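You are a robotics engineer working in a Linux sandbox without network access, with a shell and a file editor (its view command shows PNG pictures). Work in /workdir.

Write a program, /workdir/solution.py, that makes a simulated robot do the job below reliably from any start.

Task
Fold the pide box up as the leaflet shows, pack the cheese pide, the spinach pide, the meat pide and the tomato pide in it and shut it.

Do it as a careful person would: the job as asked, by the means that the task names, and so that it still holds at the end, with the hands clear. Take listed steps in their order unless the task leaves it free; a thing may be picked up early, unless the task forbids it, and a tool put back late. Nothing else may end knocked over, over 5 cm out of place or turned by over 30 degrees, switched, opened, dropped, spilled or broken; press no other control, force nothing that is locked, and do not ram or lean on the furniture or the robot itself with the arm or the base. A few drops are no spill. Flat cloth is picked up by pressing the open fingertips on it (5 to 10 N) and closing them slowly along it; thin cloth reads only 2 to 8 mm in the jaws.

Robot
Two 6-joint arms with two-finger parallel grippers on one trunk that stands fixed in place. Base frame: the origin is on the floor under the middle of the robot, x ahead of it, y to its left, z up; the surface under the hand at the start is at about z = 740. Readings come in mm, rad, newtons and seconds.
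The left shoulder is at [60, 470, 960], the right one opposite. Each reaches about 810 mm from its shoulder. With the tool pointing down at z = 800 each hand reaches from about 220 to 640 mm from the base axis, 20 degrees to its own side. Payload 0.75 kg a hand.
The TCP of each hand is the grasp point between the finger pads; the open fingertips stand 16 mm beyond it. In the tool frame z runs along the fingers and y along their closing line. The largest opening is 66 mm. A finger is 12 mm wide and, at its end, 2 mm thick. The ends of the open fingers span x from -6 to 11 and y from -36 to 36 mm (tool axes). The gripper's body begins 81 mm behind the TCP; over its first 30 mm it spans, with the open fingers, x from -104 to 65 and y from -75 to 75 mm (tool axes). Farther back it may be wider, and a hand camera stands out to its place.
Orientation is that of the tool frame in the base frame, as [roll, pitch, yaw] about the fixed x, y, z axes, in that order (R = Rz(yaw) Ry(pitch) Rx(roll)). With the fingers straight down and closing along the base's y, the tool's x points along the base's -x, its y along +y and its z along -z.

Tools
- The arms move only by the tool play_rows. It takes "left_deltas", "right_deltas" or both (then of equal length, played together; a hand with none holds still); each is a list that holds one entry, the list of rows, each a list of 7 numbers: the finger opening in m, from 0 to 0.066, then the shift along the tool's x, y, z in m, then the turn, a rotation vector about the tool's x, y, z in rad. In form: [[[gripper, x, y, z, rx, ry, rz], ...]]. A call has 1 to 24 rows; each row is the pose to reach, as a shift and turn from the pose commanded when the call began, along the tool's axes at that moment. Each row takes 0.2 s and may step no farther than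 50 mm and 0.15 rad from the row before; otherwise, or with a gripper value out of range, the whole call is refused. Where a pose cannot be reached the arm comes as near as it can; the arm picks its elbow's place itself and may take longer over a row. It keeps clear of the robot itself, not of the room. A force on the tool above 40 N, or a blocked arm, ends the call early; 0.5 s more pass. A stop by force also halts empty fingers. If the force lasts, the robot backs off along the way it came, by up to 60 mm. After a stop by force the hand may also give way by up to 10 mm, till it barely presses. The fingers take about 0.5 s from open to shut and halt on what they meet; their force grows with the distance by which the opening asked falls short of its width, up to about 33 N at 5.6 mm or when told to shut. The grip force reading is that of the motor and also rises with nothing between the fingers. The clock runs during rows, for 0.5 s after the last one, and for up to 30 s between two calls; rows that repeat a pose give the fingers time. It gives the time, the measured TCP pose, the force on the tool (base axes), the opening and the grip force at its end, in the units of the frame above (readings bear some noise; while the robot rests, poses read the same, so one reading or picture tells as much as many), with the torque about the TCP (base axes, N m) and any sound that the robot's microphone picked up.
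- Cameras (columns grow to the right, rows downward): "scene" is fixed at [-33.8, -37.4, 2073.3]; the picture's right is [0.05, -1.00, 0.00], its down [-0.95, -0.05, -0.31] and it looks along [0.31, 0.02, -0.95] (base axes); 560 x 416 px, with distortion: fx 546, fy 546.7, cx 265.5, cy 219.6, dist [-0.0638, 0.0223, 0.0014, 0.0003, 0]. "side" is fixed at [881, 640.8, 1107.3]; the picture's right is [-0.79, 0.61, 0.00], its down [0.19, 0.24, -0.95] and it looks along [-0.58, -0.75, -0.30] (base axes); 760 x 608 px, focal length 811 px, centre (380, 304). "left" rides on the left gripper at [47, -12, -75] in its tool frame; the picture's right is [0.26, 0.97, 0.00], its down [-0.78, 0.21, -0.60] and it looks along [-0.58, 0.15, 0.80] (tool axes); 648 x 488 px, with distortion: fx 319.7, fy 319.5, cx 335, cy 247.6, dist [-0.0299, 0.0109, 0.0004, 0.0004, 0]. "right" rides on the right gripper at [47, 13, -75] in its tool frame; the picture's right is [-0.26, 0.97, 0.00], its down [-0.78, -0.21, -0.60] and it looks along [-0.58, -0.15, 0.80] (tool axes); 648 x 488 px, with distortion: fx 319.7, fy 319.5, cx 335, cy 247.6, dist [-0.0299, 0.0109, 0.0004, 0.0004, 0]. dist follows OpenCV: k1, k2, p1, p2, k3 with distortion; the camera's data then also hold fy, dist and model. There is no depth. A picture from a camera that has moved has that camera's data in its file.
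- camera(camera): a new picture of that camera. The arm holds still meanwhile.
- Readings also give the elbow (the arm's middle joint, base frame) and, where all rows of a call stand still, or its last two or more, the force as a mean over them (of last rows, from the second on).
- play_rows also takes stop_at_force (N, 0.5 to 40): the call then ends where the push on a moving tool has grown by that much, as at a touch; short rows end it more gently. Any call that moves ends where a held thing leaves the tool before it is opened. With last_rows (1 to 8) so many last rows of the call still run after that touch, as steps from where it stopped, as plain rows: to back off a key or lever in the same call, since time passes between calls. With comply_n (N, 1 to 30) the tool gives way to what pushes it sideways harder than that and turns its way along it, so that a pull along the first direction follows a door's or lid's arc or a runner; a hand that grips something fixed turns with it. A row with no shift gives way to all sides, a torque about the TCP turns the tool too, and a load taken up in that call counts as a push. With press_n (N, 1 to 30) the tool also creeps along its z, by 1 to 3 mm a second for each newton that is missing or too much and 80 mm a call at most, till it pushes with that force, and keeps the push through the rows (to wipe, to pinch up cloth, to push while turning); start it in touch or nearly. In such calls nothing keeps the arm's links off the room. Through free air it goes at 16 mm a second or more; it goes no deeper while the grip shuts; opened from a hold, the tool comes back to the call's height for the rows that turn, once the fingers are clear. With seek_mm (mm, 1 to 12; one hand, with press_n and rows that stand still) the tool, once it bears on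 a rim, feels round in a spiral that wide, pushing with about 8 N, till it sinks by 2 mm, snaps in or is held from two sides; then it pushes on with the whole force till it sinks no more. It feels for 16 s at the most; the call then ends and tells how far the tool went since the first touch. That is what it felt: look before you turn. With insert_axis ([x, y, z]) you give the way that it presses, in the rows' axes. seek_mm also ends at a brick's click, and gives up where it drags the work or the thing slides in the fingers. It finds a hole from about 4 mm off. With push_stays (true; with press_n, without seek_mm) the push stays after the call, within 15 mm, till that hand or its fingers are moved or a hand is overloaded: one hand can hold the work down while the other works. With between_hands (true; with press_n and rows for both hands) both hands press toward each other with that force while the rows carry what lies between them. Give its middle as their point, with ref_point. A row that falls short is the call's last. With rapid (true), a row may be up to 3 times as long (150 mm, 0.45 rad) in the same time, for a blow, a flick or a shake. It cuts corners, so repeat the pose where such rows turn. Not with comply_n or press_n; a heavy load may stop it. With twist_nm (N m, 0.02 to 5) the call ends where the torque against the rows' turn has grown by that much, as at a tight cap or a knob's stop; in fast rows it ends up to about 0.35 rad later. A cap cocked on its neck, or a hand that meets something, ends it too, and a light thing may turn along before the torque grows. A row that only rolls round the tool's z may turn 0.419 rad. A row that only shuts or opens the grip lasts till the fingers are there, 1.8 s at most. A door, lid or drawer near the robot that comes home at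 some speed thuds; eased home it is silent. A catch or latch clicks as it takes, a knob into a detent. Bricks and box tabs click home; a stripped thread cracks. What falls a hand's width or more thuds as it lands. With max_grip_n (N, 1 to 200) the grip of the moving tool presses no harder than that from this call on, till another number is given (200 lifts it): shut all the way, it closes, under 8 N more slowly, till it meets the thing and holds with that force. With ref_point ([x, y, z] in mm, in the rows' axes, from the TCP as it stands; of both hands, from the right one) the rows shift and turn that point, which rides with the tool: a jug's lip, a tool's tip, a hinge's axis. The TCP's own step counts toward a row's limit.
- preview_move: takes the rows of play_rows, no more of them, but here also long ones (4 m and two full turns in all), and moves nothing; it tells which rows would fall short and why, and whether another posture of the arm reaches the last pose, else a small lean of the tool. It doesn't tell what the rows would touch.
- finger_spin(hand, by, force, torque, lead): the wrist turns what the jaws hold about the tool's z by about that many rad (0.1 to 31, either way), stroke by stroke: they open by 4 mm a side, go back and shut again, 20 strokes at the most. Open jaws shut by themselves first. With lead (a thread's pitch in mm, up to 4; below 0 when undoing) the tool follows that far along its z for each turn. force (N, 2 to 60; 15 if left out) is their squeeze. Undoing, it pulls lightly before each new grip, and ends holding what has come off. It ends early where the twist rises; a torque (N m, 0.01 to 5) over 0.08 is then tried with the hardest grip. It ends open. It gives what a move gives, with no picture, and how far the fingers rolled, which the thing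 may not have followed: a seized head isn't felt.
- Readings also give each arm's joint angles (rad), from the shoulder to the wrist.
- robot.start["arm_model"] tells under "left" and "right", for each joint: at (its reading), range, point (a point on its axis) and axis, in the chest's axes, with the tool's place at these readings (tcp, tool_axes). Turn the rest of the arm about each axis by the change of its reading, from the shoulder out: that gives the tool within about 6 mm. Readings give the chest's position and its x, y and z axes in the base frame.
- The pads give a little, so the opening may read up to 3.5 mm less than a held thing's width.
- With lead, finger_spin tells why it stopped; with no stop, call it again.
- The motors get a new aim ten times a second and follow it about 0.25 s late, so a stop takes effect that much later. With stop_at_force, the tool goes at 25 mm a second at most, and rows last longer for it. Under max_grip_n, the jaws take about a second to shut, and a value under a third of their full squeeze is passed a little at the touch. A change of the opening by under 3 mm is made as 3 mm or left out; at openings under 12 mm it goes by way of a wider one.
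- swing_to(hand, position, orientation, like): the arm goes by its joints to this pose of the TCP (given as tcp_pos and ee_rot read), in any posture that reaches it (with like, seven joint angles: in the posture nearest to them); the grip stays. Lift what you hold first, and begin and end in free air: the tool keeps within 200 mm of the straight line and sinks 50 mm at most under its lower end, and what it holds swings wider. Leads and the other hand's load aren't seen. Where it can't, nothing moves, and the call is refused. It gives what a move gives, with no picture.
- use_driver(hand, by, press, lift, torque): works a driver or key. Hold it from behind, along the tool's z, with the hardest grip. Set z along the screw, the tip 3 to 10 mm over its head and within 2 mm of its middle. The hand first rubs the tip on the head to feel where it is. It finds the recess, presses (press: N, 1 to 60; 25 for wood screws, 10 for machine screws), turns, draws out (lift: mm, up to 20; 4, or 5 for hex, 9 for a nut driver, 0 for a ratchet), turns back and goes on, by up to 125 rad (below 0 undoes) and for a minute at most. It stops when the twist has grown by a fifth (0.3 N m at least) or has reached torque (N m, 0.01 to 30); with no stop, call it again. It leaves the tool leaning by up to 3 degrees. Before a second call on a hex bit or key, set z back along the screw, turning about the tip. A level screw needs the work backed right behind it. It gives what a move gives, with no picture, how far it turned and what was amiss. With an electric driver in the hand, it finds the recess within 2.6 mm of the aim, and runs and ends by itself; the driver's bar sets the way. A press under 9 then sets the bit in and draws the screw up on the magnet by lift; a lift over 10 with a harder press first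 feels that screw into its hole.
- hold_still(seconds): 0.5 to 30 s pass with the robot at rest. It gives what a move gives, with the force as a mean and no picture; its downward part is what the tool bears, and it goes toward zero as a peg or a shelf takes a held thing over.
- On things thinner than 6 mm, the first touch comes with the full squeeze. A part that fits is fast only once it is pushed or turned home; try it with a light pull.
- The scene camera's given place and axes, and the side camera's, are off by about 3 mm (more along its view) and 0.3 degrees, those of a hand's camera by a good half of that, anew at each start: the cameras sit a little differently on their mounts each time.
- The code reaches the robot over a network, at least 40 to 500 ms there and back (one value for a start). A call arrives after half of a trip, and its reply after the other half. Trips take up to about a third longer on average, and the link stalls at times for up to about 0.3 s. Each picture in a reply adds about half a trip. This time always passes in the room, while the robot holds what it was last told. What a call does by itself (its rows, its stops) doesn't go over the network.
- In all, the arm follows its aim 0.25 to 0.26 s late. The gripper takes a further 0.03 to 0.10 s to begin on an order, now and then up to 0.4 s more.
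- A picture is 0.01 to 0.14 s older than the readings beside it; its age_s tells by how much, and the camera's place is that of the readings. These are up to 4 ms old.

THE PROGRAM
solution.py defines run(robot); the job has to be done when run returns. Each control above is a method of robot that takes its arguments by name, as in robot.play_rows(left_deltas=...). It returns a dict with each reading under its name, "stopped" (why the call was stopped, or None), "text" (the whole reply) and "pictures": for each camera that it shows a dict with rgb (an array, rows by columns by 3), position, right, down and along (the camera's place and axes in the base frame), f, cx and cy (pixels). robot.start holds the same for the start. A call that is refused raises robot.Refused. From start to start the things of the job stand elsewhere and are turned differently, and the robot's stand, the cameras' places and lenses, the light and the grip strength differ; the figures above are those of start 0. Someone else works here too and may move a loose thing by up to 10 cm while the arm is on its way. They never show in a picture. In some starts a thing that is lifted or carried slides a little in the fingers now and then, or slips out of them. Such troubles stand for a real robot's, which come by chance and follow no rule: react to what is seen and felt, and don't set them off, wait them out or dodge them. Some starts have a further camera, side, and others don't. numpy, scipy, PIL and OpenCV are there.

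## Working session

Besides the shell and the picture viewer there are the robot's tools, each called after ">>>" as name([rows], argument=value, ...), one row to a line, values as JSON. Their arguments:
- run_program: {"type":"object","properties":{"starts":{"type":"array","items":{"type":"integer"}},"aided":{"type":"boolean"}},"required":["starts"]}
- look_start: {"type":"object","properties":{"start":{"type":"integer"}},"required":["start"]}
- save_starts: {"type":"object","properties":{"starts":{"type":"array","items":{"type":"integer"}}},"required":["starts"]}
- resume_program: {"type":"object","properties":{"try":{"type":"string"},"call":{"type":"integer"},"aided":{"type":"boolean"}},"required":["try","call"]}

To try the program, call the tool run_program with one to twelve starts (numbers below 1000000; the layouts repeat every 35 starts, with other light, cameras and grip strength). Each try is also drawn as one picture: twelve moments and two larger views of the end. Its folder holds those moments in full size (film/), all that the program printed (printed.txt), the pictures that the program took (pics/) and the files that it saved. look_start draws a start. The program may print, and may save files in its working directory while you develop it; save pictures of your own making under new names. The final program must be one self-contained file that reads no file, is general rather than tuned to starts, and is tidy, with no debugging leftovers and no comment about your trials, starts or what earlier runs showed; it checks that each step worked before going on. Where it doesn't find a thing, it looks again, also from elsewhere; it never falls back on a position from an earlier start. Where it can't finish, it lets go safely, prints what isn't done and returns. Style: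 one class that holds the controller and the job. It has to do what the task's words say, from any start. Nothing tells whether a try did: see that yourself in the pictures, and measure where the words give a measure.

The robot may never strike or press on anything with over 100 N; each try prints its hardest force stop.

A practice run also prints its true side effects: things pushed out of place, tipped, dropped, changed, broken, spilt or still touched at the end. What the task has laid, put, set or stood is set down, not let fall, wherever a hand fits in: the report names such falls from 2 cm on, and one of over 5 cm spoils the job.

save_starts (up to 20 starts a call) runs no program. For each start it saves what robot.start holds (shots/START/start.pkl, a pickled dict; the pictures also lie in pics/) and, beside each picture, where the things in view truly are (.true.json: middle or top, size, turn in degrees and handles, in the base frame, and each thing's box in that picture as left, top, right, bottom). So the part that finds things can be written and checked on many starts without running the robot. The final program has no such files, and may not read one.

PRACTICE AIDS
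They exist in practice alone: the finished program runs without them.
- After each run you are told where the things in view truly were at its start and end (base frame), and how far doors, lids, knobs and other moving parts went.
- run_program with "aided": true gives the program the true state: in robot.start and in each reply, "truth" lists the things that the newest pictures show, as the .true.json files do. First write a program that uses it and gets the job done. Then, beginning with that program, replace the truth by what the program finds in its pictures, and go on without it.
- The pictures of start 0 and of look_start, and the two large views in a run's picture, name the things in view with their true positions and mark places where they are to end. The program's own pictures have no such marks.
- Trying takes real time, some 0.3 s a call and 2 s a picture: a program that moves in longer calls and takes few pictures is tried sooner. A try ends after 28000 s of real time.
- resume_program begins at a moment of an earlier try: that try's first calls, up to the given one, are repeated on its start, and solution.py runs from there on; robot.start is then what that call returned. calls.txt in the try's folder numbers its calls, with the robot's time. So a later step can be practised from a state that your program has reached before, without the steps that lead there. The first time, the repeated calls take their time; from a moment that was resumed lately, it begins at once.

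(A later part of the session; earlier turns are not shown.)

```bash
cd /workdir; ls; ls dev2; wc -l dev2/*.py; cat solution.py; cat dev2/geo.py
```

```text
dev
dev2
pics
runs
shots
solution.py
start0
__pycache__
arms.py
dev.py
dry.py
eyes.py
geo.py
job.py
mont.py
o.sh
t1.py
t2.py
t3.py
t4.py
t5.py
t6.py
  176 dev2/arms.py
   69 dev2/dev.py
   16 dev2/dry.py
  235 dev2/eyes.py
  287 dev2/geo.py
  194 dev2/job.py
   11 dev2/mont.py
   20 dev2/t1.py
   15 dev2/t2.py
    9 dev2/t3.py
   17 dev2/t4.py
   12 dev2/t5.py
   10 dev2/t6.py
 1071 total
import sys; sys.path.insert(0,'/workdir/dev2')
from dev import *
def run(robot):
    a=Dev(robot)
    try:
        a.find_blank(); a.calibrate(); a.mark('calibrated')
        a.fold_side(FAR); a.fold_side(NEAR)
    finally: a.dump()
import cv2
import numpy as np
from scipy.ndimage import map_coordinates
from scipy.spatial.transform import Rotation

HANDS = ('left', 'right')
NEAR, FAR = -1, 1
TABLE = 740.0
CARD = 2.9
UP = np.array([0.0, 0.0, 1.0])
DOWN = np.diag([-1.0, 1.0, -1.0])


def vec(*values):
    return np.array(values, float)


def unit(v):
    return v / np.linalg.norm(v, axis=-1, keepdims=True)


def turn(vector):
    return cv2.Rodrigues(np.asarray(vector, float))[0]


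def rotvec(matrix):
    return Rotation.from_matrix(matrix).as_rotvec()


def about(axis, degrees):
    return turn(np.eye(3)['xyz'.index(axis)] * np.radians(degrees))


def cos_sin(degrees):
    return np.cos(np.radians(degrees)), np.sin(np.radians(degrees))


def steps(first, last, size):
    return np.linspace(first, last, int(np.ceil(abs(last - first) / size)) + 1)[1:]


def tilted(tilt, lean=0, roll=0):
    """Tool axes with the wrist tilted toward -Y and leaned toward +X, after a roll from closing along Y."""
    return about('x', tilt) @ about('y', lean) @ about('z', roll) @ DOWN


def aligned(closing, back):
    """Tool axes that close along one direction, with the wrist as nearly as may be in another."""
    y = unit(np.array(closing, float))
    z = -unit(back - (back @ y) * y)
    return np.c_[np.cross(y, z), y, z]


# The arms

SHOULDER = {'left': vec(60, 470, 960), 'right': vec(60, -470, 960)}
JOINT_SIGN = {'left': vec(-1, 1, 1, -1, 1, -1), 'right': vec(1, 1, 1, 1, 1, 1)}
UPPER_ARM, FOREARM, WRIST = vec(59.55, 0, 300), 300.0, 199.7
STIFFNESS = vec(170, 280, 330, 60, 150, 15)
FRICTION = vec(0.15, 0.7, 1.2, 0.18, 0.35, 0.02)
STRAIGHTEST = 0.6
LOST_COMMAND = np.diag(vec(5, 5, 5, 15, 15, 15) / 1000) ** 2
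TIP = vec(4.5, 0, 15.5)
FINGER_EDGE = np.array([(-14.12, 3.27, -25), (-0.65, -0.23, 14.83), (9.51, -0.08, 14.83), (15.45, 12.98, -15)])
STAND = np.array([(-300, -620, 766), (181, 620, 841)])


def gripper_balls(opening):
    """Balls that cover the gripper, in its own axes."""
    balls = [(vec(-80, 0, -118), 36), (vec(55, 0, -85), 16), (vec(30, 0, -92), 12)]
    for k in (-1, 1):
        balls += [(vec(3.5 - depth / 9, k * (opening / 2 + 1 + depth / 5), 13 - depth), 6 + depth * 0.37)
                  for depth in range(0, 70, 10)]
        balls += [(vec(-8, k * y, -88), 28) for y in (10, max(30, opening / 2 + 20))]
    return balls


def links(hand, q):
    """Tool position and axes, and each joint's axis and place."""
    waist = turn([0, 0, q[0]])
    upper = waist @ turn([0, q[1], 0])
    fore = upper @ turn([0, q[2], 0])
    rolled = fore @ turn([0, 0, q[3]])
    tool = rolled @ turn([0, q[4], 0]) @ turn([0, 0, q[5]])
    shoulder = SHOULDER[hand]
    elbow = shoulder + upper @ UPPER_ARM
    wrist = elbow + fore[:, 2] * FOREARM
    axes = np.array([UP, waist[:, 1], waist[:, 1], fore[:, 2], rolled[:, 1], tool[:, 2]])
    return wrist + tool[:, 2] * WRIST, tool, axes, np.array([shoulder, shoulder, elbow, wrist, wrist, wrist])


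def forward(hand, q):
    return links(hand, q)[:2]


def inverse(hand, position, tool):
    """Joint angles for a tool pose; the elbow is straightened where the pose is out of reach."""
    wrist = position - tool[:, 2] * WRIST - SHOULDER[hand]
    upper, crook = np.linalg.norm(UPPER_ARM), np.arctan2(UPPER_ARM[0], UPPER_ARM[2])
    bend = np.arccos(np.clip((wrist @ wrist - upper ** 2 - FOREARM ** 2) / (2 * upper * FOREARM), -1, 1))
    waist = np.arctan2(wrist[1], wrist[0])
    lift = (np.arctan2(np.hypot(*wrist[:2]), wrist[2]) - crook
            - np.arctan2(FOREARM * np.sin(bend), upper + FOREARM * np.cos(bend)))
    rest = (turn([0, 0, waist]) @ turn([0, lift + bend + crook, 0])).T @ tool
    return vec(waist, lift, bend + crook, np.arctan2(rest[1, 2], rest[0, 2]),
               np.arccos(np.clip(rest[2, 2], -1, 1)), np.arctan2(rest[2, 1], -rest[2, 0]))


def jacobian(hand, q):
    position, _, axes, places = links(hand, q)
    return np.vstack([np.cross(axes, position - places).T / 1000, axes.T])


def nudged(hand, q, position, tool):
    """The joint angles near q that give a pose near q's."""
    now, axes = forward(hand, q)
    miss = np.r_[(position - now) / 200, rotvec(tool @ axes.T)]
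    slope = jacobian(hand, q) * vec(5, 5, 5, 1, 1, 1)[:, None]
    return q + np.linalg.solve(slope.T @ slope + 0.01 * np.eye(6), slope.T @ miss)


def slack(hand, q):
    """How far each joint sags, and how far it trails its command through friction."""
    _, tool, axes, (shoulder, _, elbow, wrist, *_) = links(hand, q)
    weights = ((0.2 * shoulder + 0.8 * elbow, 7.85), ((elbow + wrist) / 2, 8.83), (wrist + tool[:, 2] * 80, 8.83))
    torque = sum(np.cross(place - shoulder, -weight * UP) @ axes[1] for place, weight in weights) / 1000
    return vec(0, 2.17 * torque - 9, 0.5, 0, 1, 0) / 1000, vec(2.8, 6.9 + 1.71 * abs(torque), 7.8, 2.5, 4.7, 2.5) / 1000


# The blank. Its frame: origin under the middle of the base, X away from the robot, Y toward the lid.

def named(side, part):
    return ('near ' if side == NEAR else 'far ') + part


def cut_blank():
    """Each panel's parent, a point on its crease, the crease's axis, and its outline when flat."""
    def whole(*half):
        return list(half) + [(-x, y) for x, y in reversed(half)]

    panels = {
        'base': (None, (0, 0), (0, 0), whole((111.5, -86.5), (111.5, 86.7))),
        'front wall': ('base', (0, -86.5), (-1, 0), whole((113.6, -134.4), (113.6, -86.5))),
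        'wall top': ('front wall', (0, -134.4), (-1, 0), whole((110, -141.2), (110, -134.4))),
        'inner wall': ('wall top', (0, -141.2), (-1, 0), whole((106, -187), (109.3, -141.2))),
        'back wall': ('base', (0, 86.7), (1, 0), whole((110.3, 86.7), (110.3, 134.7))),
        'lid': ('back wall', (0, 134.7), (1, 0), whole((107, 134.7), (108.5, 297.7))),
        'flap': ('lid', (0, 297.7), (1, 0), whole((103.7, 297.7), (92.3, 337.5))),
    }
    for side in (NEAR, FAR):
        wall = named(side, 'side')
        for part, parent, point, axis, outline in (
                ('side', 'base', (111.5, 0), (0, -side), [(111.5, -83.1), (159.6, -83.1), (159.6, 83.1), (111.5, 83.1)]),
                ('front ear', wall, (0, -83.1), (-1, 0),
                 [(115, -142.6), (146.3, -142.6), (157.7, -121.7), (157.7, -83.1), (115, -83.1)]),
                ('back ear', wall, (0, 83.3), (1, 0),
                 [(113.3, 83.3), (157.3, 83.3), (157.3, 116.7), (147, 137.3), (113.3, 137.3)]),
                ('wing', 'lid', (107, 0), (0, -side),
                 [(107, 140.7), (115, 142.7), (123.3, 148.3), (132.3, 158.3), (139.7, 170), (146, 184.3),
                  (146.3, 276.3), (107, 290.7)])):
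            panels[named(side, part)] = (parent, (side * point[0], point[1]), axis,
                                         [(side * x, y) for x, y in outline[::side]])
    return {name: (parent, vec(*point, CARD / 2), vec(*axis, 0), np.array(outline, float))
            for name, (parent, point, axis, outline) in panels.items()}


PANELS = cut_blank()
CREASES = list(PANELS)[1:]


def placed(panel, folds):
    """Shift and turn that take a panel from the flat blank to where these fold angles put it."""
    parent, point, axis, _ = PANELS[panel]
    if parent is None:
        return np.zeros(3), np.eye(3)
    shift, axes = placed(parent, folds)
    fold = turn(np.radians(folds.get(panel, 0)) * axis)
    return shift + axes @ (point - fold @ point), axes @ fold


def spot(panel, folds, x, y, above=0.0):
    """Where a point of a panel's middle plane is, or a point above its inner face."""
    shift, axes = placed(panel, folds)
    return shift + axes @ vec(x, y, CARD / 2 + above)


def extent(panel):
    """For a panel whose crease runs along X: the crease's Y, the way the panel points, and its free edge's Y."""
    _, (_, crease, _), _, outline = PANELS[panel]
    way = int(np.sign(crease))
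    return crease, way, way * np.max(way * outline[:, 1])


def sprung(peak):
    """The angle to which a crease springs back after it has been folded so far."""
    return 0.57 * (peak - 11)


def along_outline(outline, spacing, margin):
    """Points along the sides of a chain of corners, and the direction of the side at each."""
    points, directions = [], []
    for a, b in zip(outline, outline[1:]):
        length = np.linalg.norm(b - a)
        for distance in np.arange(margin, length - margin, spacing):
            points.append(a + (b - a) * distance / length)
            directions.append((b - a) / length)
    return np.array(points), np.array(directions)


def rim_samples():
    """Points round every panel: panel number, place on the flat blank and outward direction."""
    found = []
    for number, (name, (_, _, _, outline)) in enumerate(PANELS.items()):
        points, directions = along_outline(np.vstack([outline, outline[:1]]), 4, 2.5)
        for (x, y), (dx, dy) in zip(points, directions):
            on_tab = name == 'inner wall' and dx > 0.9 and 40 < abs(x) < 83
            if not on_tab:
                found.append((number, x, y, CARD / 2, dy, -dx, 0))
    found = np.array(found)
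    return found[:, 0].astype(int), found[:, 1:4], found[:, 4:]


RIM_PANEL, RIM_POINT, RIM_OUTWARD = rim_samples()


# The cameras. A view is a camera's axes (right, down, along) and its place.

TINTS = np.arange(-0.3, 0.42, 0.01)
CARD_OVER_TABLE = 0.29


def project(picture, view, points):
    local = (points - view[1]) @ view[0]
    x, y = (local[..., i] / np.maximum(local[..., 2], 1) for i in (0, 1))
    k1, k2, p1, p2, _ = picture.get('dist', np.zeros(5))
    r2 = np.minimum(x * x + y * y, 4)
    scale = 1 + k1 * r2 + k2 * r2 * r2
    x, y = x * scale + 2 * p1 * x * y + p2 * (r2 + 2 * x * x), y * scale + p1 * (r2 + 2 * y * y) + 2 * p2 * x * y
    return np.stack([picture['f'] * x + picture['cx'], picture.get('fy', picture['f']) * y + picture['cy']], -1)


def rays(picture, view, pixels):
    lens = np.array([[picture['f'], 0, picture['cx']], [0, picture.get('fy', picture['f']), picture['cy']], [0, 0, 1]])
    flat = cv2.undistortPoints(np.reshape(pixels, (-1, 1, 2)).astype(float), lens,
                               vec(*picture.get('dist', np.zeros(5)))).reshape(-1, 2)
    return np.c_[flat, np.ones(len(flat))] @ view[0].T


def at_height(picture, view, pixels, z):
    direction = rays(picture, view, pixels)
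    return view[1] + direction * ((z - view[1][2]) / np.minimum(direction[:, 2], -1e-3))[:, None]


def told_view(picture):
    left, _, right = np.linalg.svd(np.array([picture['right'], picture['down'], picture['along']], float).T)
    return left @ right, vec(*picture['position'])


def sample(image, pixels, outside=0.0):
    return map_coordinates(image, [pixels[..., 1], pixels[..., 0]], order=1, cval=outside)


def peak_of(response, offsets):
    """For each row of responses, the offset of its strongest peak, and that peak's height."""
    top, best = response.max(1), response.argmax(1)
    near = np.abs(np.arange(response.shape[1]) - best[:, None]) < 5
    weight = np.clip(response - 0.6 * top[:, None], 0, None) * near
    return weight @ offsets / (weight.sum(1) + 1e-9), top


# What is estimated: errors of the joint readings (lasting, and of the present posture), of the cameras' mounts,
# the blank's place and turn, and its fold angles.

OFFSET = {'left': slice(0, 6), 'right': slice(6, 12)}
DRIFT = {'left': slice(12, 18), 'right': slice(18, 24)}
MOUNT = {'left': slice(24, 30), 'right': slice(30, 36), 'scene': slice(36, 42)}
BOX = slice(42, 45)
FOLD = {name: 45 + i for i, name in enumerate(CREASES)}
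STATES = 45 + len(CREASES)
DRIFT_SIZE = vec(1, 2, 2, 2, 3, 2) / 1000


# The job. Places of the blank are x, y and turn in degrees.

BOARD_NEAREST = 465
WORK_PLACE = {FAR: vec(308, -90, 3), NEAR: vec(345, -80, 4.5)}
SURVEY = ((290, 0, 190, 15, 15, -20), (330, 30, 130, 30, 0, -60), (270, 0, 110, 5, 25, 15), (350, -10, 100, 35, -10, -30))
```

```bash
cd /workdir; cat dev2/arms.py; cat dev2/job.py
```

```text
from geo import *


class Arms:
    def start_arms(self):
        self.command = {hand: self.read_pose(hand) for hand in HANDS}
        self.aim = {hand: self.joints(hand) for hand in HANDS}
        self.asked = {hand: self.opening(hand) for hand in HANDS}
        self.load, self.trend, self.rubbing = ({hand: np.zeros(6) for hand in HANDS} for _ in range(3))
        self.trim = {hand: np.zeros(12) for hand in HANDS}
        self.trim_doubt = {hand: np.diag((vec(6, 6, 6, 10, 10, 5, 1, 5, 4, 2, 2, 1, 1, 3, 2, 1, 1, 1) / 1000) ** 2)
                           for hand in HANDS}

    def read_pose(self, hand):
        return vec(*self.reply[hand + '_tcp_pos']), Rotation.from_euler('xyz', self.reply[hand + '_ee_rot']).as_matrix()

    def joints(self, hand):
        q = np.array(self.reply[hand + '_joint angles'])[[0, 1, 3, 4, 5, 6]] * JOINT_SIGN[hand]
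        return (q + nudged(hand, q, *self.read_pose(hand))) / 2

    def opening(self, hand):
        return self.reply[hand + '_finger_gap']

    def pose(self, hand):
        return forward(hand, self.joints(hand) + self.error(hand))

    def goal(self, hand):
        return forward(hand, self.aim[hand] + self.error(hand))

    def force(self, hand):
        """The force on the fingers in the box's frame, with the joints' friction taken out."""
        slope = jacobian(hand, self.joints(hand))
        torques = slope.T @ np.r_[self.reply[hand + '_wrist_force'], self.reply[hand + '_torque']] + FRICTION * self.rubbing[hand]
        weight = 1 / (0.4 * FRICTION + 0.1)
        return np.linalg.lstsq(slope[:3].T * weight[:, None], torques * weight, rcond=None)[0] @ self.box_frame()[1]

    def fingertip(self, hand, finger=0):
        """Where a fingertip, or the middle between the two, is in the box's frame."""
        (position, tool), (origin, axes) = self.pose(hand), self.box_frame()
        return (position + tool @ (TIP + vec(0, finger * self.opening(hand) / 2, 0)) - origin) @ axes

    def waypoint(self, tip, tool, opening, finger=0, push=(0, 0, 0)):
        """The pose, opening and load that put a fingertip, or the middle between the two, at a point of the box's frame."""
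        origin, axes = self.box_frame()
        tool, force = axes @ tool, axes @ vec(*push)
        arm = tool @ (TIP + vec(0, finger * opening / 2, 0))
        return origin + axes @ vec(*tip) - arm, tool, opening, np.r_[force, np.cross(arm, force) / 1000]

    def line(self, hand, waypoints, pace=35, spin=7):
        """A path of straight pieces, with at most pace mm and spin degrees to a row."""
        path, last = [], (*self.goal(hand), self.asked[hand], self.load[hand])
        for waypoint in waypoints:
            shift, swing = waypoint[0] - last[0], rotvec(last[1].T @ waypoint[1])
            size = max(np.linalg.norm(shift) / pace, np.degrees(np.linalg.norm(swing)) / spin,
                       np.linalg.norm(waypoint[3] - last[3]) / 6, 0.5)
            for t in steps(0, 1, 1 / size):
                q = inverse(hand, last[0] + t * shift, last[1] @ turn(t * swing)) - self.error(hand)
                path.append((q, last[2] + t * (waypoint[2] - last[2]), last[3] + t * (waypoint[3] - last[3])))
            last = waypoint
        return path

    def arc(self, hand, waypoint):
        """A path through free air that is straight in the joints."""
        first, last = self.aim[hand], inverse(hand, *waypoint[:2]) - self.error(hand)
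        size = max(np.linalg.norm(waypoint[0] - self.goal(hand)[0]) / 40, np.abs(last - first).max() / 0.125, 0.5)
        return [(first + t * (last - first), waypoint[2], np.zeros(6)) for t in steps(0, 1, 1 / size)]

    def commands(self, hand, path):
        """The poses to command for a path, allowing for sag, friction and load."""
        poses, self.trend[hand] = [], np.zeros(6)
        for q, opening, load in path:
            give = jacobian(hand, q).T @ load / STIFFNESS
            step = np.clip((q - self.aim[hand]) / 0.0015, -1, 1)
            if step.any() or not self.trend[hand].any():
                self.trend[hand] = step + (1 - np.abs(step)) * np.clip(give / 0.008, -1, 1)
            self.aim[hand], self.asked[hand], self.load[hand] = q, opening, load
            sag, band = slack(hand, q)
            q = q + give - sag - self.trim[hand][:6] + (band + self.trim[hand][6:]) * self.trend[hand]
            self.check(hand, q, opening)  #dev
            q[2] = max(q[2], STRAIGHTEST)
            poses.append((*forward(hand, q), opening))
        return poses

    def play(self, paths, free=False, rest=0, **options):
        """Plays the hands' paths together; free ones touch nothing. False if the robot broke off."""
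        length = max(map(len, paths.values())) + rest
        poses = {hand: self.commands(hand, path + path[-1:] * (length - len(path))) for hand, path in paths.items()}
        before = {hand: self.joints(hand) for hand in paths}
        rows, last = [], dict(self.command)
        for i in range(length):
            moves = {hand: (poses[hand][i][0] - last[hand][0], rotvec(last[hand][1].T @ poses[hand][i][1])) for hand in paths}
            size = max(max(np.linalg.norm(shift) / 49, np.linalg.norm(swing) / 0.147, 0.5) for shift, swing in moves.values())
            rows += [{hand: (last[hand][0] + t * shift, last[hand][1] @ turn(t * swing), poses[hand][i][2])
                      for hand, (shift, swing) in moves.items()} for t in steps(0, 1, 1 / size)]
            last = rows[-1]
        for part in np.array_split(rows, -(-len(rows) // 24)):
            if not self.send(part, options):
                return False
        for hand in paths:
            moved = np.abs(self.joints(hand) - before[hand])
            kept = self.rubbing[hand] * (self.rubbing[hand] * self.trend[hand] > 0)
            self.rubbing[hand] = np.where(moved > 0.002, self.trend[hand], kept)
            self.log_move(hand, moved, free)  #dev
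            if free:
                self.learn(hand, moved)
        return True

    def send(self, rows, options):
        deltas = {}
        for hand in rows[0]:
            position, tool = self.command[hand]
            deltas[hand + '_deltas'] = [[[float(np.clip(row[hand][2], 0, 66)) / 1000, *(row[hand][0] - position) @ tool / 1000,
                                          *rotvec(tool.T @ row[hand][1])] for row in rows]]
            self.command[hand] = rows[-1][hand][:2]
            spread = np.eye(18)
            spread[:3, 3:6] = np.cross(np.eye(3), self.command[hand][0] - position).T / 1000
            self.trim_doubt[hand] = spread @ self.trim_doubt[hand] @ spread.T
        self.reply = self.robot.play_rows(**deltas, **options)
        self.log_call()  #dev
        if not (self.reply['stopped'] or 'out of reach' in self.reply['text']):
            return True
        for hand in HANDS if self.reply['stopped'] else rows[0]:
            self.command[hand] = self.read_pose(hand)
            self.trim_doubt[hand][:6, :6] += LOST_COMMAND / 25
            if hand in rows[0]:
                self.aim[hand], self.load[hand] = self.joints(hand), np.zeros(6)
        for hand in set(HANDS) - set(rows[0]):
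            if self.load[hand].any():
                self.play({hand: [(self.aim[hand], self.asked[hand], self.load[hand])]})
        return False

    def learn(self, hand, moved):
        """Corrects the record of the commanded pose, and the sag and friction, from where a free move ended."""
        q, doubt = self.joints(hand), self.trim_doubt[hand]
        miss = q - self.aim[hand]
        doubt[6:12, 6:12] += np.diag(vec(0.5, 2, 2, 0.5, 1, 0.5) / 1000) ** 2 * min(1, moved[:3].max() / 0.3)
        slope = np.c_[np.linalg.pinv(jacobian(hand, q), 0.01), np.eye(6), -np.diag(self.trend[hand])]
        sliding = (moved > 0.004) & (np.abs(self.trend[hand]) > 0.99)
        noise = np.diag(np.where(sliding, vec(1.5, 1.5, 2, 3, 2.5, 3), vec(4, 15, 10, 5, 6, 5)) / 1000) ** 2
        idle = vec(0, 0, 0, 1, 0, -np.cos(q[4])) * 0.004 / (np.sin(q[4]) ** 2 + 0.02)
        noise += np.outer(idle, idle)
        if miss @ np.linalg.solve(slope @ doubt @ slope.T + noise, miss) > 30:
            doubt[:6, :6] += LOST_COMMAND
            self.note('   lost command', hand, miss * 1000)  #dev
        gain = doubt @ slope.T @ np.linalg.inv(slope @ doubt @ slope.T + noise)
        change, (position, tool) = gain @ miss, self.command[hand]
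        self.trim_doubt[hand] = doubt - gain @ slope @ doubt
        self.command[hand] = position + change[:3] * 1000, turn(change[3:6]) @ tool
        self.trim[hand] = self.trim[hand] + change[6:]

    def move(self, hand, waypoints, pace=35, spin=7, **options):
        return self.play({hand: self.line(hand, waypoints, pace, spin)}, **options)

    def fly(self, hand, waypoint):
        return self.play({hand: self.arc(hand, waypoint)}, free=True)

    def settle(self, hand, waypoint, pace=15):
        """Goes to a waypoint through free air, and once more if the hand is not quite there."""
        self.move(hand, [waypoint], pace, free=True)
        for _ in range(2):
            self.note('      settle', hand, self.pose(hand)[0] - waypoint[0])  #dev
            if np.linalg.norm(self.pose(hand)[0] - waypoint[0]) < 1.3:
                break
            self.aim[hand] = self.joints(hand)
            self.move(hand, [waypoint], free=True)

    def withdrawal(self, hand, height, opening=None):
        """A path that takes the load off a hand and then raises it."""
        position, tool = self.goal(hand)
        if self.load[hand].any():
            position = self.pose(hand)[0]
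        opening = self.asked[hand] if opening is None else opening
        return self.line(hand, [(position + rise * UP, tool, opening, np.zeros(6)) for rise in (0, min(12, height), height)])

    def lift(self, hand, height, opening=None):
        self.play({hand: self.withdrawal(hand, height, opening)}, free=height > 30)
from geo import *


class Job:
    def __init__(self, robot):
        self.robot, self.reply = robot, robot.start
        self.start_arms()
        self.start_estimate()

    # Looking

    def picture(self, camera):
        reply = self.robot.camera(camera=camera)
        self.log_picture(camera, reply)  #dev
        return self.prepare(camera, reply['pictures'][camera])

    def absorb(self, picture, reach=0, span=10):
        """Takes a picture into the estimate if the blank shows in it within reach of where it is expected."""
        start = self.sweep(picture, reach, reach / 5) if reach else self.state
        state, doubt, found, missed = self.fit(picture, start, span)
        good = found.sum() >= 15 and missed.sum() < 0.2 * found.sum()
        self.log_fit(picture, state, doubt, found, missed, good)  #dev
        if good:
            self.state, self.doubt = state, doubt
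        return good

    def look(self, camera, reach=0, span=10):
        return self.absorb(self.picture(camera), reach, span)

    def loosen(self, shift, spin):
        """Allows for the blank having slid by about so many mm and degrees."""
        self.doubt[BOX, BOX] += np.diag(vec(shift, shift, spin) ** 2)

    def find_blank(self):
        self.forget(BOX, (100, 100, 30), (330, -30, 8))
        return self.absorb(self.prepare('scene', self.reply['pictures']['scene']), 170, 7)

    def calibrate(self):
        """Shows the blank to both hand cameras from several sides, to find where the hands truly are."""
        pictures = [self.prepare(hand, self.reply['pictures'][hand]) for hand in HANDS]
        centre = self.state[BOX][1]
        for x, aside, height, tilt, lean, roll in SURVEY:
            poses = {hand: (vec(x, k * max(k * centre + 120 + k * 60, 50) + k * aside, TABLE + height),
                            tilted(-k * tilt, lean, k * roll), 66) for hand, k in zip(HANDS, (1, -1))}
            self.play({hand: self.arc(hand, poses[hand]) for hand in HANDS}, free=True)
            pictures += [self.picture(hand) for hand in HANDS]
        for first in range(2):
            self.sight_fingers(pictures[first::2])
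        doubt = self.doubt.copy()
        for reach in (90, 0):
            self.doubt = doubt.copy()
            for picture in pictures[2:]:
                self.absorb(picture, reach, 15)

    # Moving and holding the blank

    def shove(self, goal):
        """Slides the blank to a place and turn under a fingertip of each hand."""
        spots, fingers = {'left': vec(20, 215, CARD), 'right': vec(20, -110, CARD)}, {'left': 1, 'right': -1}

        def pressing(hand, height=0, push=(0, 0, 0)):
            return self.waypoint(spots[hand] + height * UP, tilted(-20 * fingers[hand]), 66, fingers[hand], push)
        self.play({hand: self.arc(hand, pressing(hand, 70)) for hand in HANDS}, free=True)
        for hand in HANDS:
            self.look(hand)
        self.play({hand: self.line(hand, [pressing(hand, 8)], 20) for hand in HANDS}, free=True)
        self.play({hand: self.line(hand, [pressing(hand, 0, -8 * UP)], 4) for hand in HANDS})
        for _ in range(4):
            start, miss = self.state[BOX].copy(), goal - self.state[BOX]
            if np.abs(miss * (1, 1, 3)).max() < 4:
                break
            spots = {hand: self.fingertip(hand, fingers[hand]) for hand in HANDS}
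            shift = vec(*miss[:2], 0) @ about('z', start[2])
            for hand in HANDS: self.status(hand, fingers[hand], 'pressing')  #dev
            waypoints = {hand: [] for hand in HANDS}
            for t in steps(0, 1, 8 / np.linalg.norm(miss * (1, 1, 3))):
                self.state[BOX] = start + t * miss
                for hand in HANDS:
                    drag = unit((shift + np.radians(miss[2]) * np.cross(UP, spots[hand])) * (1, 1, 0))
                    waypoints[hand].append(pressing(hand, 0, 4 * drag - 8 * UP))
            self.play({hand: self.line(hand, waypoints[hand]) for hand in HANDS})
            for hand in HANDS: self.status(hand, fingers[hand], 'dragged')  #dev
            self.loosen(12, 4)
            self.look('scene', 30, 5)
            for hand in HANDS:
                self.look(hand)
        self.play({hand: self.withdrawal(hand, 70) for hand in HANDS}, free=True)
        self.loosen(2, 1)

    def hold(self, hand, x, y, tool, force=14):
        """Presses the blank to the table with the closed fingertips."""
        tip = vec(x, y, CARD + 1)
        self.fly(hand, self.waypoint(tip + 75 * UP, tool, 0))
        self.move(hand, [self.waypoint(tip + 10 * UP, tool, 0)], 20, free=True)
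        self.move(hand, [self.waypoint(tip, tool, 0, push=-force * UP)], 4)
        self.status(hand, 0, 'holds')  #dev

    # Getting hold of a panel that lies flat

    def prise(self, hand, panel, x, lean, peak=42):
        """Nips a flat panel between its edge and the card behind its crease, and bends it up far enough to stay off the table."""
        crease, way, edge = extent(panel)
        opening, drop = abs(edge - crease) + 2.5, 5 * abs(cos_sin(lean)[1])

        def outer(beyond, height, push=(0, 0, 0)):
            return self.waypoint((x, edge + way * beyond, drop + height), tilted(-6.5 * way, lean), opening, way, push)
        self.fly(hand, outer(7, 70))
        self.look(hand)
        self.move(hand, [outer(7, 25)], 20, free=True)
        self.look(hand)
        self.settle(hand, outer(7, 9))
        self.move(hand, [outer(7, 0, (0, 0, -5))], 4)
        self.status(hand, way, 'on table')  #dev
        self.move(hand, [outer(-2, 0, (0, -5 * way, -4))], 3)
        self.status(hand, way, 'at edge')  #dev
        slip = self.fingertip(hand, way) - (x, edge, drop)
        heel = vec(x, crease - 2.5 * way, CARD)

        def nip(angle, squeeze=5):
            chord = spot(panel, {panel: angle}, x, edge, -0.5) - heel
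            tool = tilted(way * np.degrees(np.arctan2(chord[2], way * chord[1])), lean)
            position, tool, span, load = self.waypoint(heel + slip + drop * UP, tool, np.linalg.norm(chord), -way, -18 * UP)
            return position, tool, span - squeeze, load
        self.move(hand, [nip(0, 0), nip(0)], spin=3)
        self.status(hand, -way, 'squeezed')  #dev
        self.move(hand, [nip(angle) for angle in steps(0, peak, 4)])
        self.status(hand, -way, 'peak')  #dev
        rest = sprung(peak)
        self.move(hand, [nip(angle) for angle in steps(peak, rest + 3, 5)] + [nip(rest, squeeze) for squeeze in (1, -4)])
        self.lift(hand, 25, 66)
        self.loosen(4, 2)
        self.expect(panel, rest)

    def scoop(self, hand, panel, x, lean, tilt=33):
        """Slips a finger under a raised edge and closes the jaws on the panel as it lifts it. Gives the depth of the hold."""
        _, way, edge = extent(panel)
        tool, rest = tilted(-way * tilt, lean), self.folds()[panel]
        depth = (spot(panel, {panel: rest}, x, edge, -CARD / 2)[2] - 2.5 - 5 * abs(cos_sin(lean)[1])) / -tool[2, 2]

        def under(angle, opening, back=0):
            tip = spot(panel, {panel: angle}, x, edge, -CARD / 2) + depth * tool[:, 2] + vec(0, way * back, 0)
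            return self.waypoint(tip, tool, opening, way)

        def room(angle):
            cos, sin = cos_sin(angle + tilt)
            return (depth * cos + 3) / sin + 7
        position, *others = under(rest, 45, 12)
        self.move(hand, [(position + (depth + 22) * UP, *others)], free=True)
        self.move(hand, [(position, *others)], 10, free=True)
        self.status(hand, way, 'before edge')  #dev
        self.move(hand, [under(rest, 42)] + [under(angle, room(angle)) for angle in steps(rest, 90 - tilt, 7)], 8)
        self.move(hand, [(*under(90 - tilt, CARD)[:2], 0, np.zeros(6))], rest=1)
        self.status(hand, 0, 'pinched')  #dev
        return depth

    # The folds

    def fold_side(self, side):
        """Raises a side wall by its front ear, creases it past upright, and turns the ear in."""
        hand, wall, ear = 'right', named(side, 'side'), named(side, 'front ear')
        inward, upright = (20, 84) if side == NEAR else (8, 90)
        self.shove(WORK_PLACE[side])
        self.mark('shoved ' + wall)  #dev
        self.hold('left', -52 * side, 22, tilted(-30))
        self.prise(hand, ear, 131 * side, -side * inward)
        self.look(hand)
        self.mark('prised ' + wall)  #dev
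        depth = self.scoop(hand, ear, 136 * side, -side * inward, 35)
        grip = side * (136 - 6 * cos_sin(inward)[1]), extent(ear)[2] + depth - 6

        def held(raised, turned, swung=upright, opening=0, pull=0, back=0):
            folds = {wall: raised, ear: turned}
            axes, (cos, sin) = placed(ear, folds)[1], cos_sin(swung)
            tool = aligned(axes[:, 2], axes @ vec(side * sin, -cos, 0))
            push = pull * placed(wall, {wall: raised + 0.7 * turned})[1][:, 2]
            return self.waypoint(spot(ear, folds, *grip) + (6 - back) * tool[:, 2], tool, opening, push=push)
        self.move(hand, [held(angle, 55, np.interp(angle, (0, 85), (-inward, upright)), pull=5) for angle in steps(0, 85, 5)],
                  max_grip_n=16)
        self.status(hand, 0, 'wall 85'); self.peek(hand)  #dev
        self.move(hand, [held(93 - angle / 7, angle) for angle in steps(55, 0, 7)] + [held(angle, 0) for angle in steps(93, 136, 6)],
                  max_grip_n=200)
        self.status(hand, 0, 'wall 136'); self.peek(hand)  #dev
        self.move(hand, [held(angle, 0) for angle in steps(136, 90, 7)]
                  + [held(max(84, 90 - angle / 8), angle) for angle in steps(0, 162, 8)], spin=8.3)
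        self.status(hand, 0, 'ear 162'); self.peek(hand)  #dev
        self.move(hand, [held(84, angle) for angle in steps(162, 88, 8)]
                  + [held(84, 88, opening=16, back=back) for back in (0, 0, 60)], spin=8.3)
        self.expect(wall, 66, 8)
        self.expect(ear, 85, 10)
        self.loosen(3, 1.5)
        self.lift('left', 70)
        for camera in HANDS:
            self.look(camera, span=15)
        self.mark('folded ' + wall)  #dev
```

```bash
cd /workdir; cat dev2/eyes.py
```

```text
from geo import *


class Eyes:
    def start_estimate(self):
        self.state, spread = np.zeros(STATES), np.full(STATES, 0.15)
        self.mount, self.seen_from = {}, {}
        self.tints = {camera: np.zeros(len(TINTS)) for camera in MOUNT}
        for hand in HANDS:
            spread[OFFSET[hand]] = vec(30, 20, 30, 50, 60, 60) / 1000
            spread[DRIFT[hand]] = DRIFT_SIZE
            spread[MOUNT[hand]] = vec(1.7, 1.7, 1.7, 0.003, 0.003, 0.003)
            position, tool = self.read_pose(hand)
            axes, place = told_view(self.reply['pictures'][hand])
            self.mount[hand] = tool.T @ axes, tool.T @ (place - position)
            self.seen_from[hand] = self.joints(hand)
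        spread[MOUNT['scene']] = vec(4, 4, 6, 0.006, 0.006, 0.006)
        self.mount['scene'] = told_view(self.reply['pictures']['scene'])
        self.state[BOX] = 330, -30, 0
        self.doubt = np.diag(spread ** 2)

    def forget(self, part, spread, value=None):
        self.doubt[part, :] = self.doubt[:, part] = 0
        index = np.atleast_1d(np.arange(STATES)[part])
        self.doubt[index, index] = np.square(spread)
        if value is not None:
            self.state[part] = value

    def expect(self, crease, angle, spread=5):
        self.forget(FOLD[crease], spread, angle)

    def folds(self, state=None):
        state = self.state if state is None else state
        return {name: state[i] for name, i in FOLD.items()}

    def box_frame(self, state=None):
        x, y, yaw = (self.state if state is None else state)[BOX]
        return vec(x, y, TABLE), about('z', yaw)

    def error(self, hand, state=None):
        state = self.state if state is None else state
        return state[OFFSET[hand]] + state[DRIFT[hand]]

    def on_mount(self, camera, state):
        axes, place = self.mount[camera]
        error = state[MOUNT[camera]]
        return turn(error[3:]) @ axes, place + error[:3]

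    def view(self, picture, state=None):
        state, camera = self.state if state is None else state, picture['camera']
        axes, place = self.on_mount(camera, state)
        if camera == 'scene':
            return axes, place
        position, tool = forward(camera, picture['joints'] + self.error(camera, state))
        return tool @ axes, position + tool @ place

    def prepare(self, camera, picture):
        """Adds to a picture what the estimates need: the arm's joints and how far each pixel is card-coloured."""
        picture = dict(picture, camera=camera)
        if camera in HANDS:
            axes, place = told_view(picture)
            tool = axes @ self.mount[camera][0].T
            q = picture['joints'] = nudged(camera, self.joints(camera), place - tool @ self.mount[camera][1], tool)
            keep = np.exp(-np.abs(q - self.seen_from[camera]).max() / 0.5)
            self.seen_from[camera], part = q, DRIFT[camera]
            self.state[part] *= keep
            self.doubt[part, :] *= keep
            self.doubt[:, part] *= keep
            self.doubt[part, part] += np.diag(DRIFT_SIZE ** 2) * (1.02 - keep ** 2)
        rgb = cv2.GaussianBlur(picture['rgb'].astype(np.float32), (0, 0), 0.8) + 4
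        picture['warmth'] = np.log(rgb[..., 0] / rgb[..., 1])
        picture['light'] = rgb.mean(2) * self.open_view(picture)
        return picture

    def open_view(self, picture):
        """Which pixels the robot's own stand, arms and fingers leave free."""
        camera, view, (height, width) = picture['camera'], self.view(picture), picture['rgb'].shape[:2]
        pixels = np.stack(np.meshgrid(np.arange(1.5, width, 4), np.arange(1.5, height, 4)), -1)
        way = unit(rays(picture, view, pixels))
        walls = (STAND[:, None] - view[1]) / way
        hidden = np.maximum(walls.min(0).max(1), 0) < walls.max(0).min(1)
        for hand in set(HANDS) - {camera}:
            position, tool, _, (shoulder, _, elbow, wrist, *_) = links(hand, self.joints(hand) + self.error(hand))
            balls = [(a + (b - a) * t, radius) for t in np.linspace(0, 1, 9)
                     for a, b, radius in ((shoulder, elbow, 45), (elbow, wrist, 42), (wrist, position - 70 * tool[:, 2], 42))]
            balls += [(position + tool @ point, radius) for point, radius in gripper_balls(self.opening(hand))]
            for centre, radius in balls:
                ahead = way @ (centre - view[1])
                hidden |= (ahead > 0) & (np.sum((centre - view[1]) ** 2) - ahead ** 2 < (radius + 4) ** 2)
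        free = np.uint8(~hidden.reshape(pixels.shape[:2])).repeat(4, 0).repeat(4, 1)[:height, :width].copy()
        if camera in HANDS:
            finger = np.vstack([FINGER_EDGE, [(-27, 6, -55), (21, 26, -42), (16, 4, -45), (5, 40, -45)]])
            for k in (-1, 1):
                corners = project(picture, self.on_mount(camera, self.state), (finger + [0, self.opening(camera) / 2, 0]) * [1, k, 1])
                hull = cv2.convexHull(np.int32(corners))
                cv2.polylines(cv2.fillConvexPoly(free, hull, 0), [hull], True, 0, 7)
        return free

    def refine(self, state, predict, measured, noise, softness):
        """The state that best fits the measurements and what was known before, its covariance, and the misfits."""
        size = np.sqrt(np.diag(self.doubt))
        misfit = measured - predict(state)
        slope = np.zeros((len(misfit), STATES))
        for i in predict.parts:
            nudge = np.eye(STATES)[i] * (1e-4 if size[i] < 0.1 else 1e-2)
            slope[:, i] = (predict(state + nudge) + misfit - measured) / nudge[i]
        best, left = state, misfit
        for _ in range(4):
            weight = min(1, 40 / max(len(misfit), 1)) / (noise ** 2 + (softness / 3) ** 2 + left ** 2 / 2)
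            doubt = np.linalg.solve(np.eye(STATES) + self.doubt @ (slope.T * weight) @ slope, self.doubt)
            best = self.state + doubt @ (slope.T * weight) @ (misfit + slope @ (state - self.state))
            left = misfit - slope @ (best - state)
        return best, (doubt + doubt.T) / 2, left

    def sight_fingers(self, pictures):
        """Finds how a hand's camera sits on its mount from the outline of the open fingers."""
        hand, lens = pictures[0]['camera'], pictures[0]
        points, directions = along_outline(FINGER_EDGE, 2, 2)
        points = np.vstack([(points + [0, 33, 0]) * [1, k, 1] for k in (-1, 1)])
        directions = np.vstack([directions * [1, k, 1] for k in (-1, 1)])
        layers = [np.log(cv2.GaussianBlur(p['rgb'][..., i].astype(np.float32), (0, 0), 0.8) + 10)
                  for p in pictures for i in range(3)]
        state = self.state
        for span in (16, 10, 6, 3, 2):
            pixels = project(lens, self.on_mount(hand, state), points)
            normal = unit(project(lens, self.on_mount(hand, state), points + directions / 10) - pixels) @ [[0, -1], [1, 0]]
            offsets = np.arange(-span - 1, span + 1.1, 0.5)
            cuts = np.array([sample(layer, pixels[:, None] + offsets[:, None] * normal[:, None]) for layer in layers])
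            shift, _ = peak_of(np.abs(cuts[..., 4:] - cuts[..., :-4]).mean(0), offsets[2:-2])

            def predict(trial):
                return (project(lens, self.on_mount(hand, trial), points) * normal).sum(1)
            predict.parts = range(STATES)[MOUNT[hand]]
            state, doubt, misfit = self.refine(state, predict, (pixels * normal).sum(1) + shift, 0.3, span - 2)
        self.state, self.doubt = state, doubt
        return np.median(np.abs(misfit))

    def panel_frames(self, state):
        origin, axes = self.box_frame(state)
        folds = self.folds(state)
        frames = [placed(name, folds) for name in PANELS]
        return np.array([origin + axes @ shift for shift, _ in frames]), np.array([axes @ fold for _, fold in frames])

    def skyline(self, picture, state):
        """The blank's edges that should show against the table: panel, point, pixel and outward direction."""
        view = self.view(picture, state)
        shifts, turns = self.panel_frames(state)
        axes = turns[RIM_PANEL]
        points = shifts[RIM_PANEL] + np.einsum('nij,nj->ni', axes, RIM_POINT)
        outward = np.einsum('nij,nj->ni', axes, RIM_OUTWARD)
        pixels = project(picture, view, points)
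        normal = unit(project(picture, view, points + np.cross(axes[..., 2], outward)) - pixels + 1e-9) @ [[0, -1], [1, 0]]
        normal *= np.where(((project(picture, view, points + outward) - pixels) * normal).sum(1) < 0, -1, 1)[:, None]
        face = np.sign(((project(picture, view, points + axes[..., 2]) - pixels) * normal).sum(1)) * CARD / 2
        points = points + axes[..., 2] * face[:, None]
        pixels = project(picture, view, points)
        depth = (points - view[1]) @ view[0][:, 2]
        clear = (depth > 40) & (np.abs(pixels - 300).max(1) < 600)
        for distance in (3, 7):
            direction = rays(picture, view, pixels + distance * normal)
            for shift, fold, (_, _, _, outline) in zip(shifts, turns, PANELS.values()):
                start, way = (view[1] - shift) @ fold, direction @ fold
                reach = (CARD / 2 - start[2]) / (way[:, 2] + 1e-9)
                hit = (start + way * reach[:, None])[:, None, :2] - outline
                sides = unit(np.roll(outline, -1, 0) - outline)
                clear &= (reach < 0) | ((hit[..., 1] * sides[:, 0] - hit[..., 0] * sides[:, 1]).min(1) < -0.8)
        return (RIM_PANEL[clear], (RIM_POINT + face[:, None] * UP)[clear], pixels[clear], normal[clear], depth[clear])

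    def cardness(self, picture):
        """1 where a pixel has the colour of card, -1 where it has that of the table."""
        if 'cardness' not in picture:
            grid = np.stack(np.meshgrid(np.arange(190, 480, 6), np.arange(-400, 400, 6), TABLE), -1).reshape(-1, 3)
            pixels = project(picture, self.view(picture), grid)
            warmth, light = sample(picture['warmth'], pixels), sample(picture['light'], pixels)
            shade = 0.25 * np.median(light[light > 0]) if light.any() else 0
            counts = self.tints[picture['camera']]
            counts += np.exp(-((warmth[light > shade, None] - TINTS) / 0.025) ** 2).sum(0)
            paired = np.sqrt(counts) + np.sqrt(np.interp(TINTS - CARD_OVER_TABLE, TINTS, counts))
            picture['tint'] = TINTS[np.argmax(paired * (TINTS > 0.04))]
            picture['cardness'] = np.clip((picture['warmth'] - picture['tint'] + 0.1) / 0.09, -1, 1) * (picture['light'] > shade)
        return picture['cardness']

    def sweep(self, picture, reach, spin):
        """The state with the blank shifted and turned to where its outline fits a picture best."""
        view, cardness = self.view(picture), self.cardness(picture).astype(np.float32)
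        _, _, pixels, normal, depth = self.skyline(picture, self.state)
        if len(pixels) < 10:
            return self.state
        cell = 3 if reach > 40 else 2
        origin, half = self.box_frame()[0], int((420 + reach) / cell)
        rim = at_height(picture, view, pixels, TABLE + 1)
        outward = unit(at_height(picture, view, pixels + normal, TABLE + 1) - rim)
        span = np.arange(-half, half + 1) * cell
        ground = np.stack(np.meshgrid(span, span, 1), -1)[:, :, 0] + origin
        ground = sample(cardness, project(picture, view, ground))
        card, table = (cv2.GaussianBlur(np.clip(k * ground, 0, 1), (0, 0), 1) for k in (1, -1))
        shifts = np.stack(np.meshgrid(*[np.arange(-int(reach / cell), int(reach / cell) + 1)] * 2), -1).reshape(-1, 2)
        best = (-np.inf, None)
        for angle in np.r_[0, steps(0, spin, 1.5), steps(0, -spin, 1.5)]:
            cells = [np.clip(np.rint((rim - origin + k * outward) @ about('z', angle).T / cell)[::2, :2].astype(int)
                             + half + shifts[:, None], 0, 2 * half) @ [1, 2 * half + 1] for k in (-3 * cell, 3 * cell)]
            score = (card.take(cells[0]) * table.take(cells[1]) - 0.5 * table.take(cells[0])).sum(1)
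            score -= 0.002 * (np.linalg.norm(shifts, axis=1) * cell + 3 * abs(angle))
            best = max(best, (score.max(), (*shifts[score.argmax()] * cell, angle)), key=lambda found: found[0])
        state = self.state.copy()
        state[BOX] += best[1]
        return state

    def fit(self, picture, state, span):
        """Fits the blank's outline to a picture. Gives state, covariance, and per panel the edges found and missed."""
        camera, cardness = picture['camera'], self.cardness(picture)
        for span in [s for s in (32, 22, 15, 10, 7) if s <= span] + [5, 3]:
            panel, point, pixels, normal, depth = self.skyline(picture, state)
            offsets = np.arange(-span - 3, span + 3.1, 0.5)
            cuts = pixels[:, None] + offsets[:, None] * normal[:, None]
            warmth, kind = sample(picture['warmth'], cuts, np.nan), sample(cardness, cuts)
            border = (kind[:, :-12] > 0.4) & (kind[:, 12:] < -0.4)
            shift, height = peak_of(np.where(border, np.nan_to_num(warmth[:, 4:-8] - warmth[:, 8:-4]), 0), offsets[6:-6])
            seen = height > 0.05

            def predict(trial):
                shifts, turns = self.panel_frames(trial)
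                points = shifts[panel[seen]] + np.einsum('nij,nj->ni', turns[panel[seen]], point[seen])
                return (project(picture, self.view(picture, trial), points) * normal[seen]).sum(1)
            parts = [MOUNT[camera], BOX] + ([OFFSET[camera], DRIFT[camera]] if camera in HANDS else [])
            predict.parts = [i for part in parts for i in range(STATES)[part]] + list(FOLD.values())
            noise = np.hypot(0.5, 0.3 * picture['f'] / depth[seen])
            state, doubt, misfit = self.refine(state, predict, ((pixels * normal).sum(1) + shift)[seen], noise, span - 3)
        found = np.zeros(len(panel), bool)
        found[seen] = np.abs(misfit) < 2.5 * noise
        inside, outside = (sample(cardness, pixels + k * normal) for k in (-4, 4))
        bare = at_height(picture, self.view(picture, state), pixels + 4 * normal, TABLE)[:, 0] < BOARD_NEAREST
        missed = ~found & ((inside < -0.6) | ((inside > 0.6) & (outside > 0.6) & bare))
        self.debug = pixels, found, missed, misfit  #dev
        return state, doubt, np.bincount(panel[found], minlength=len(PANELS)), np.bincount(panel[missed], minlength=len(PANELS))
```

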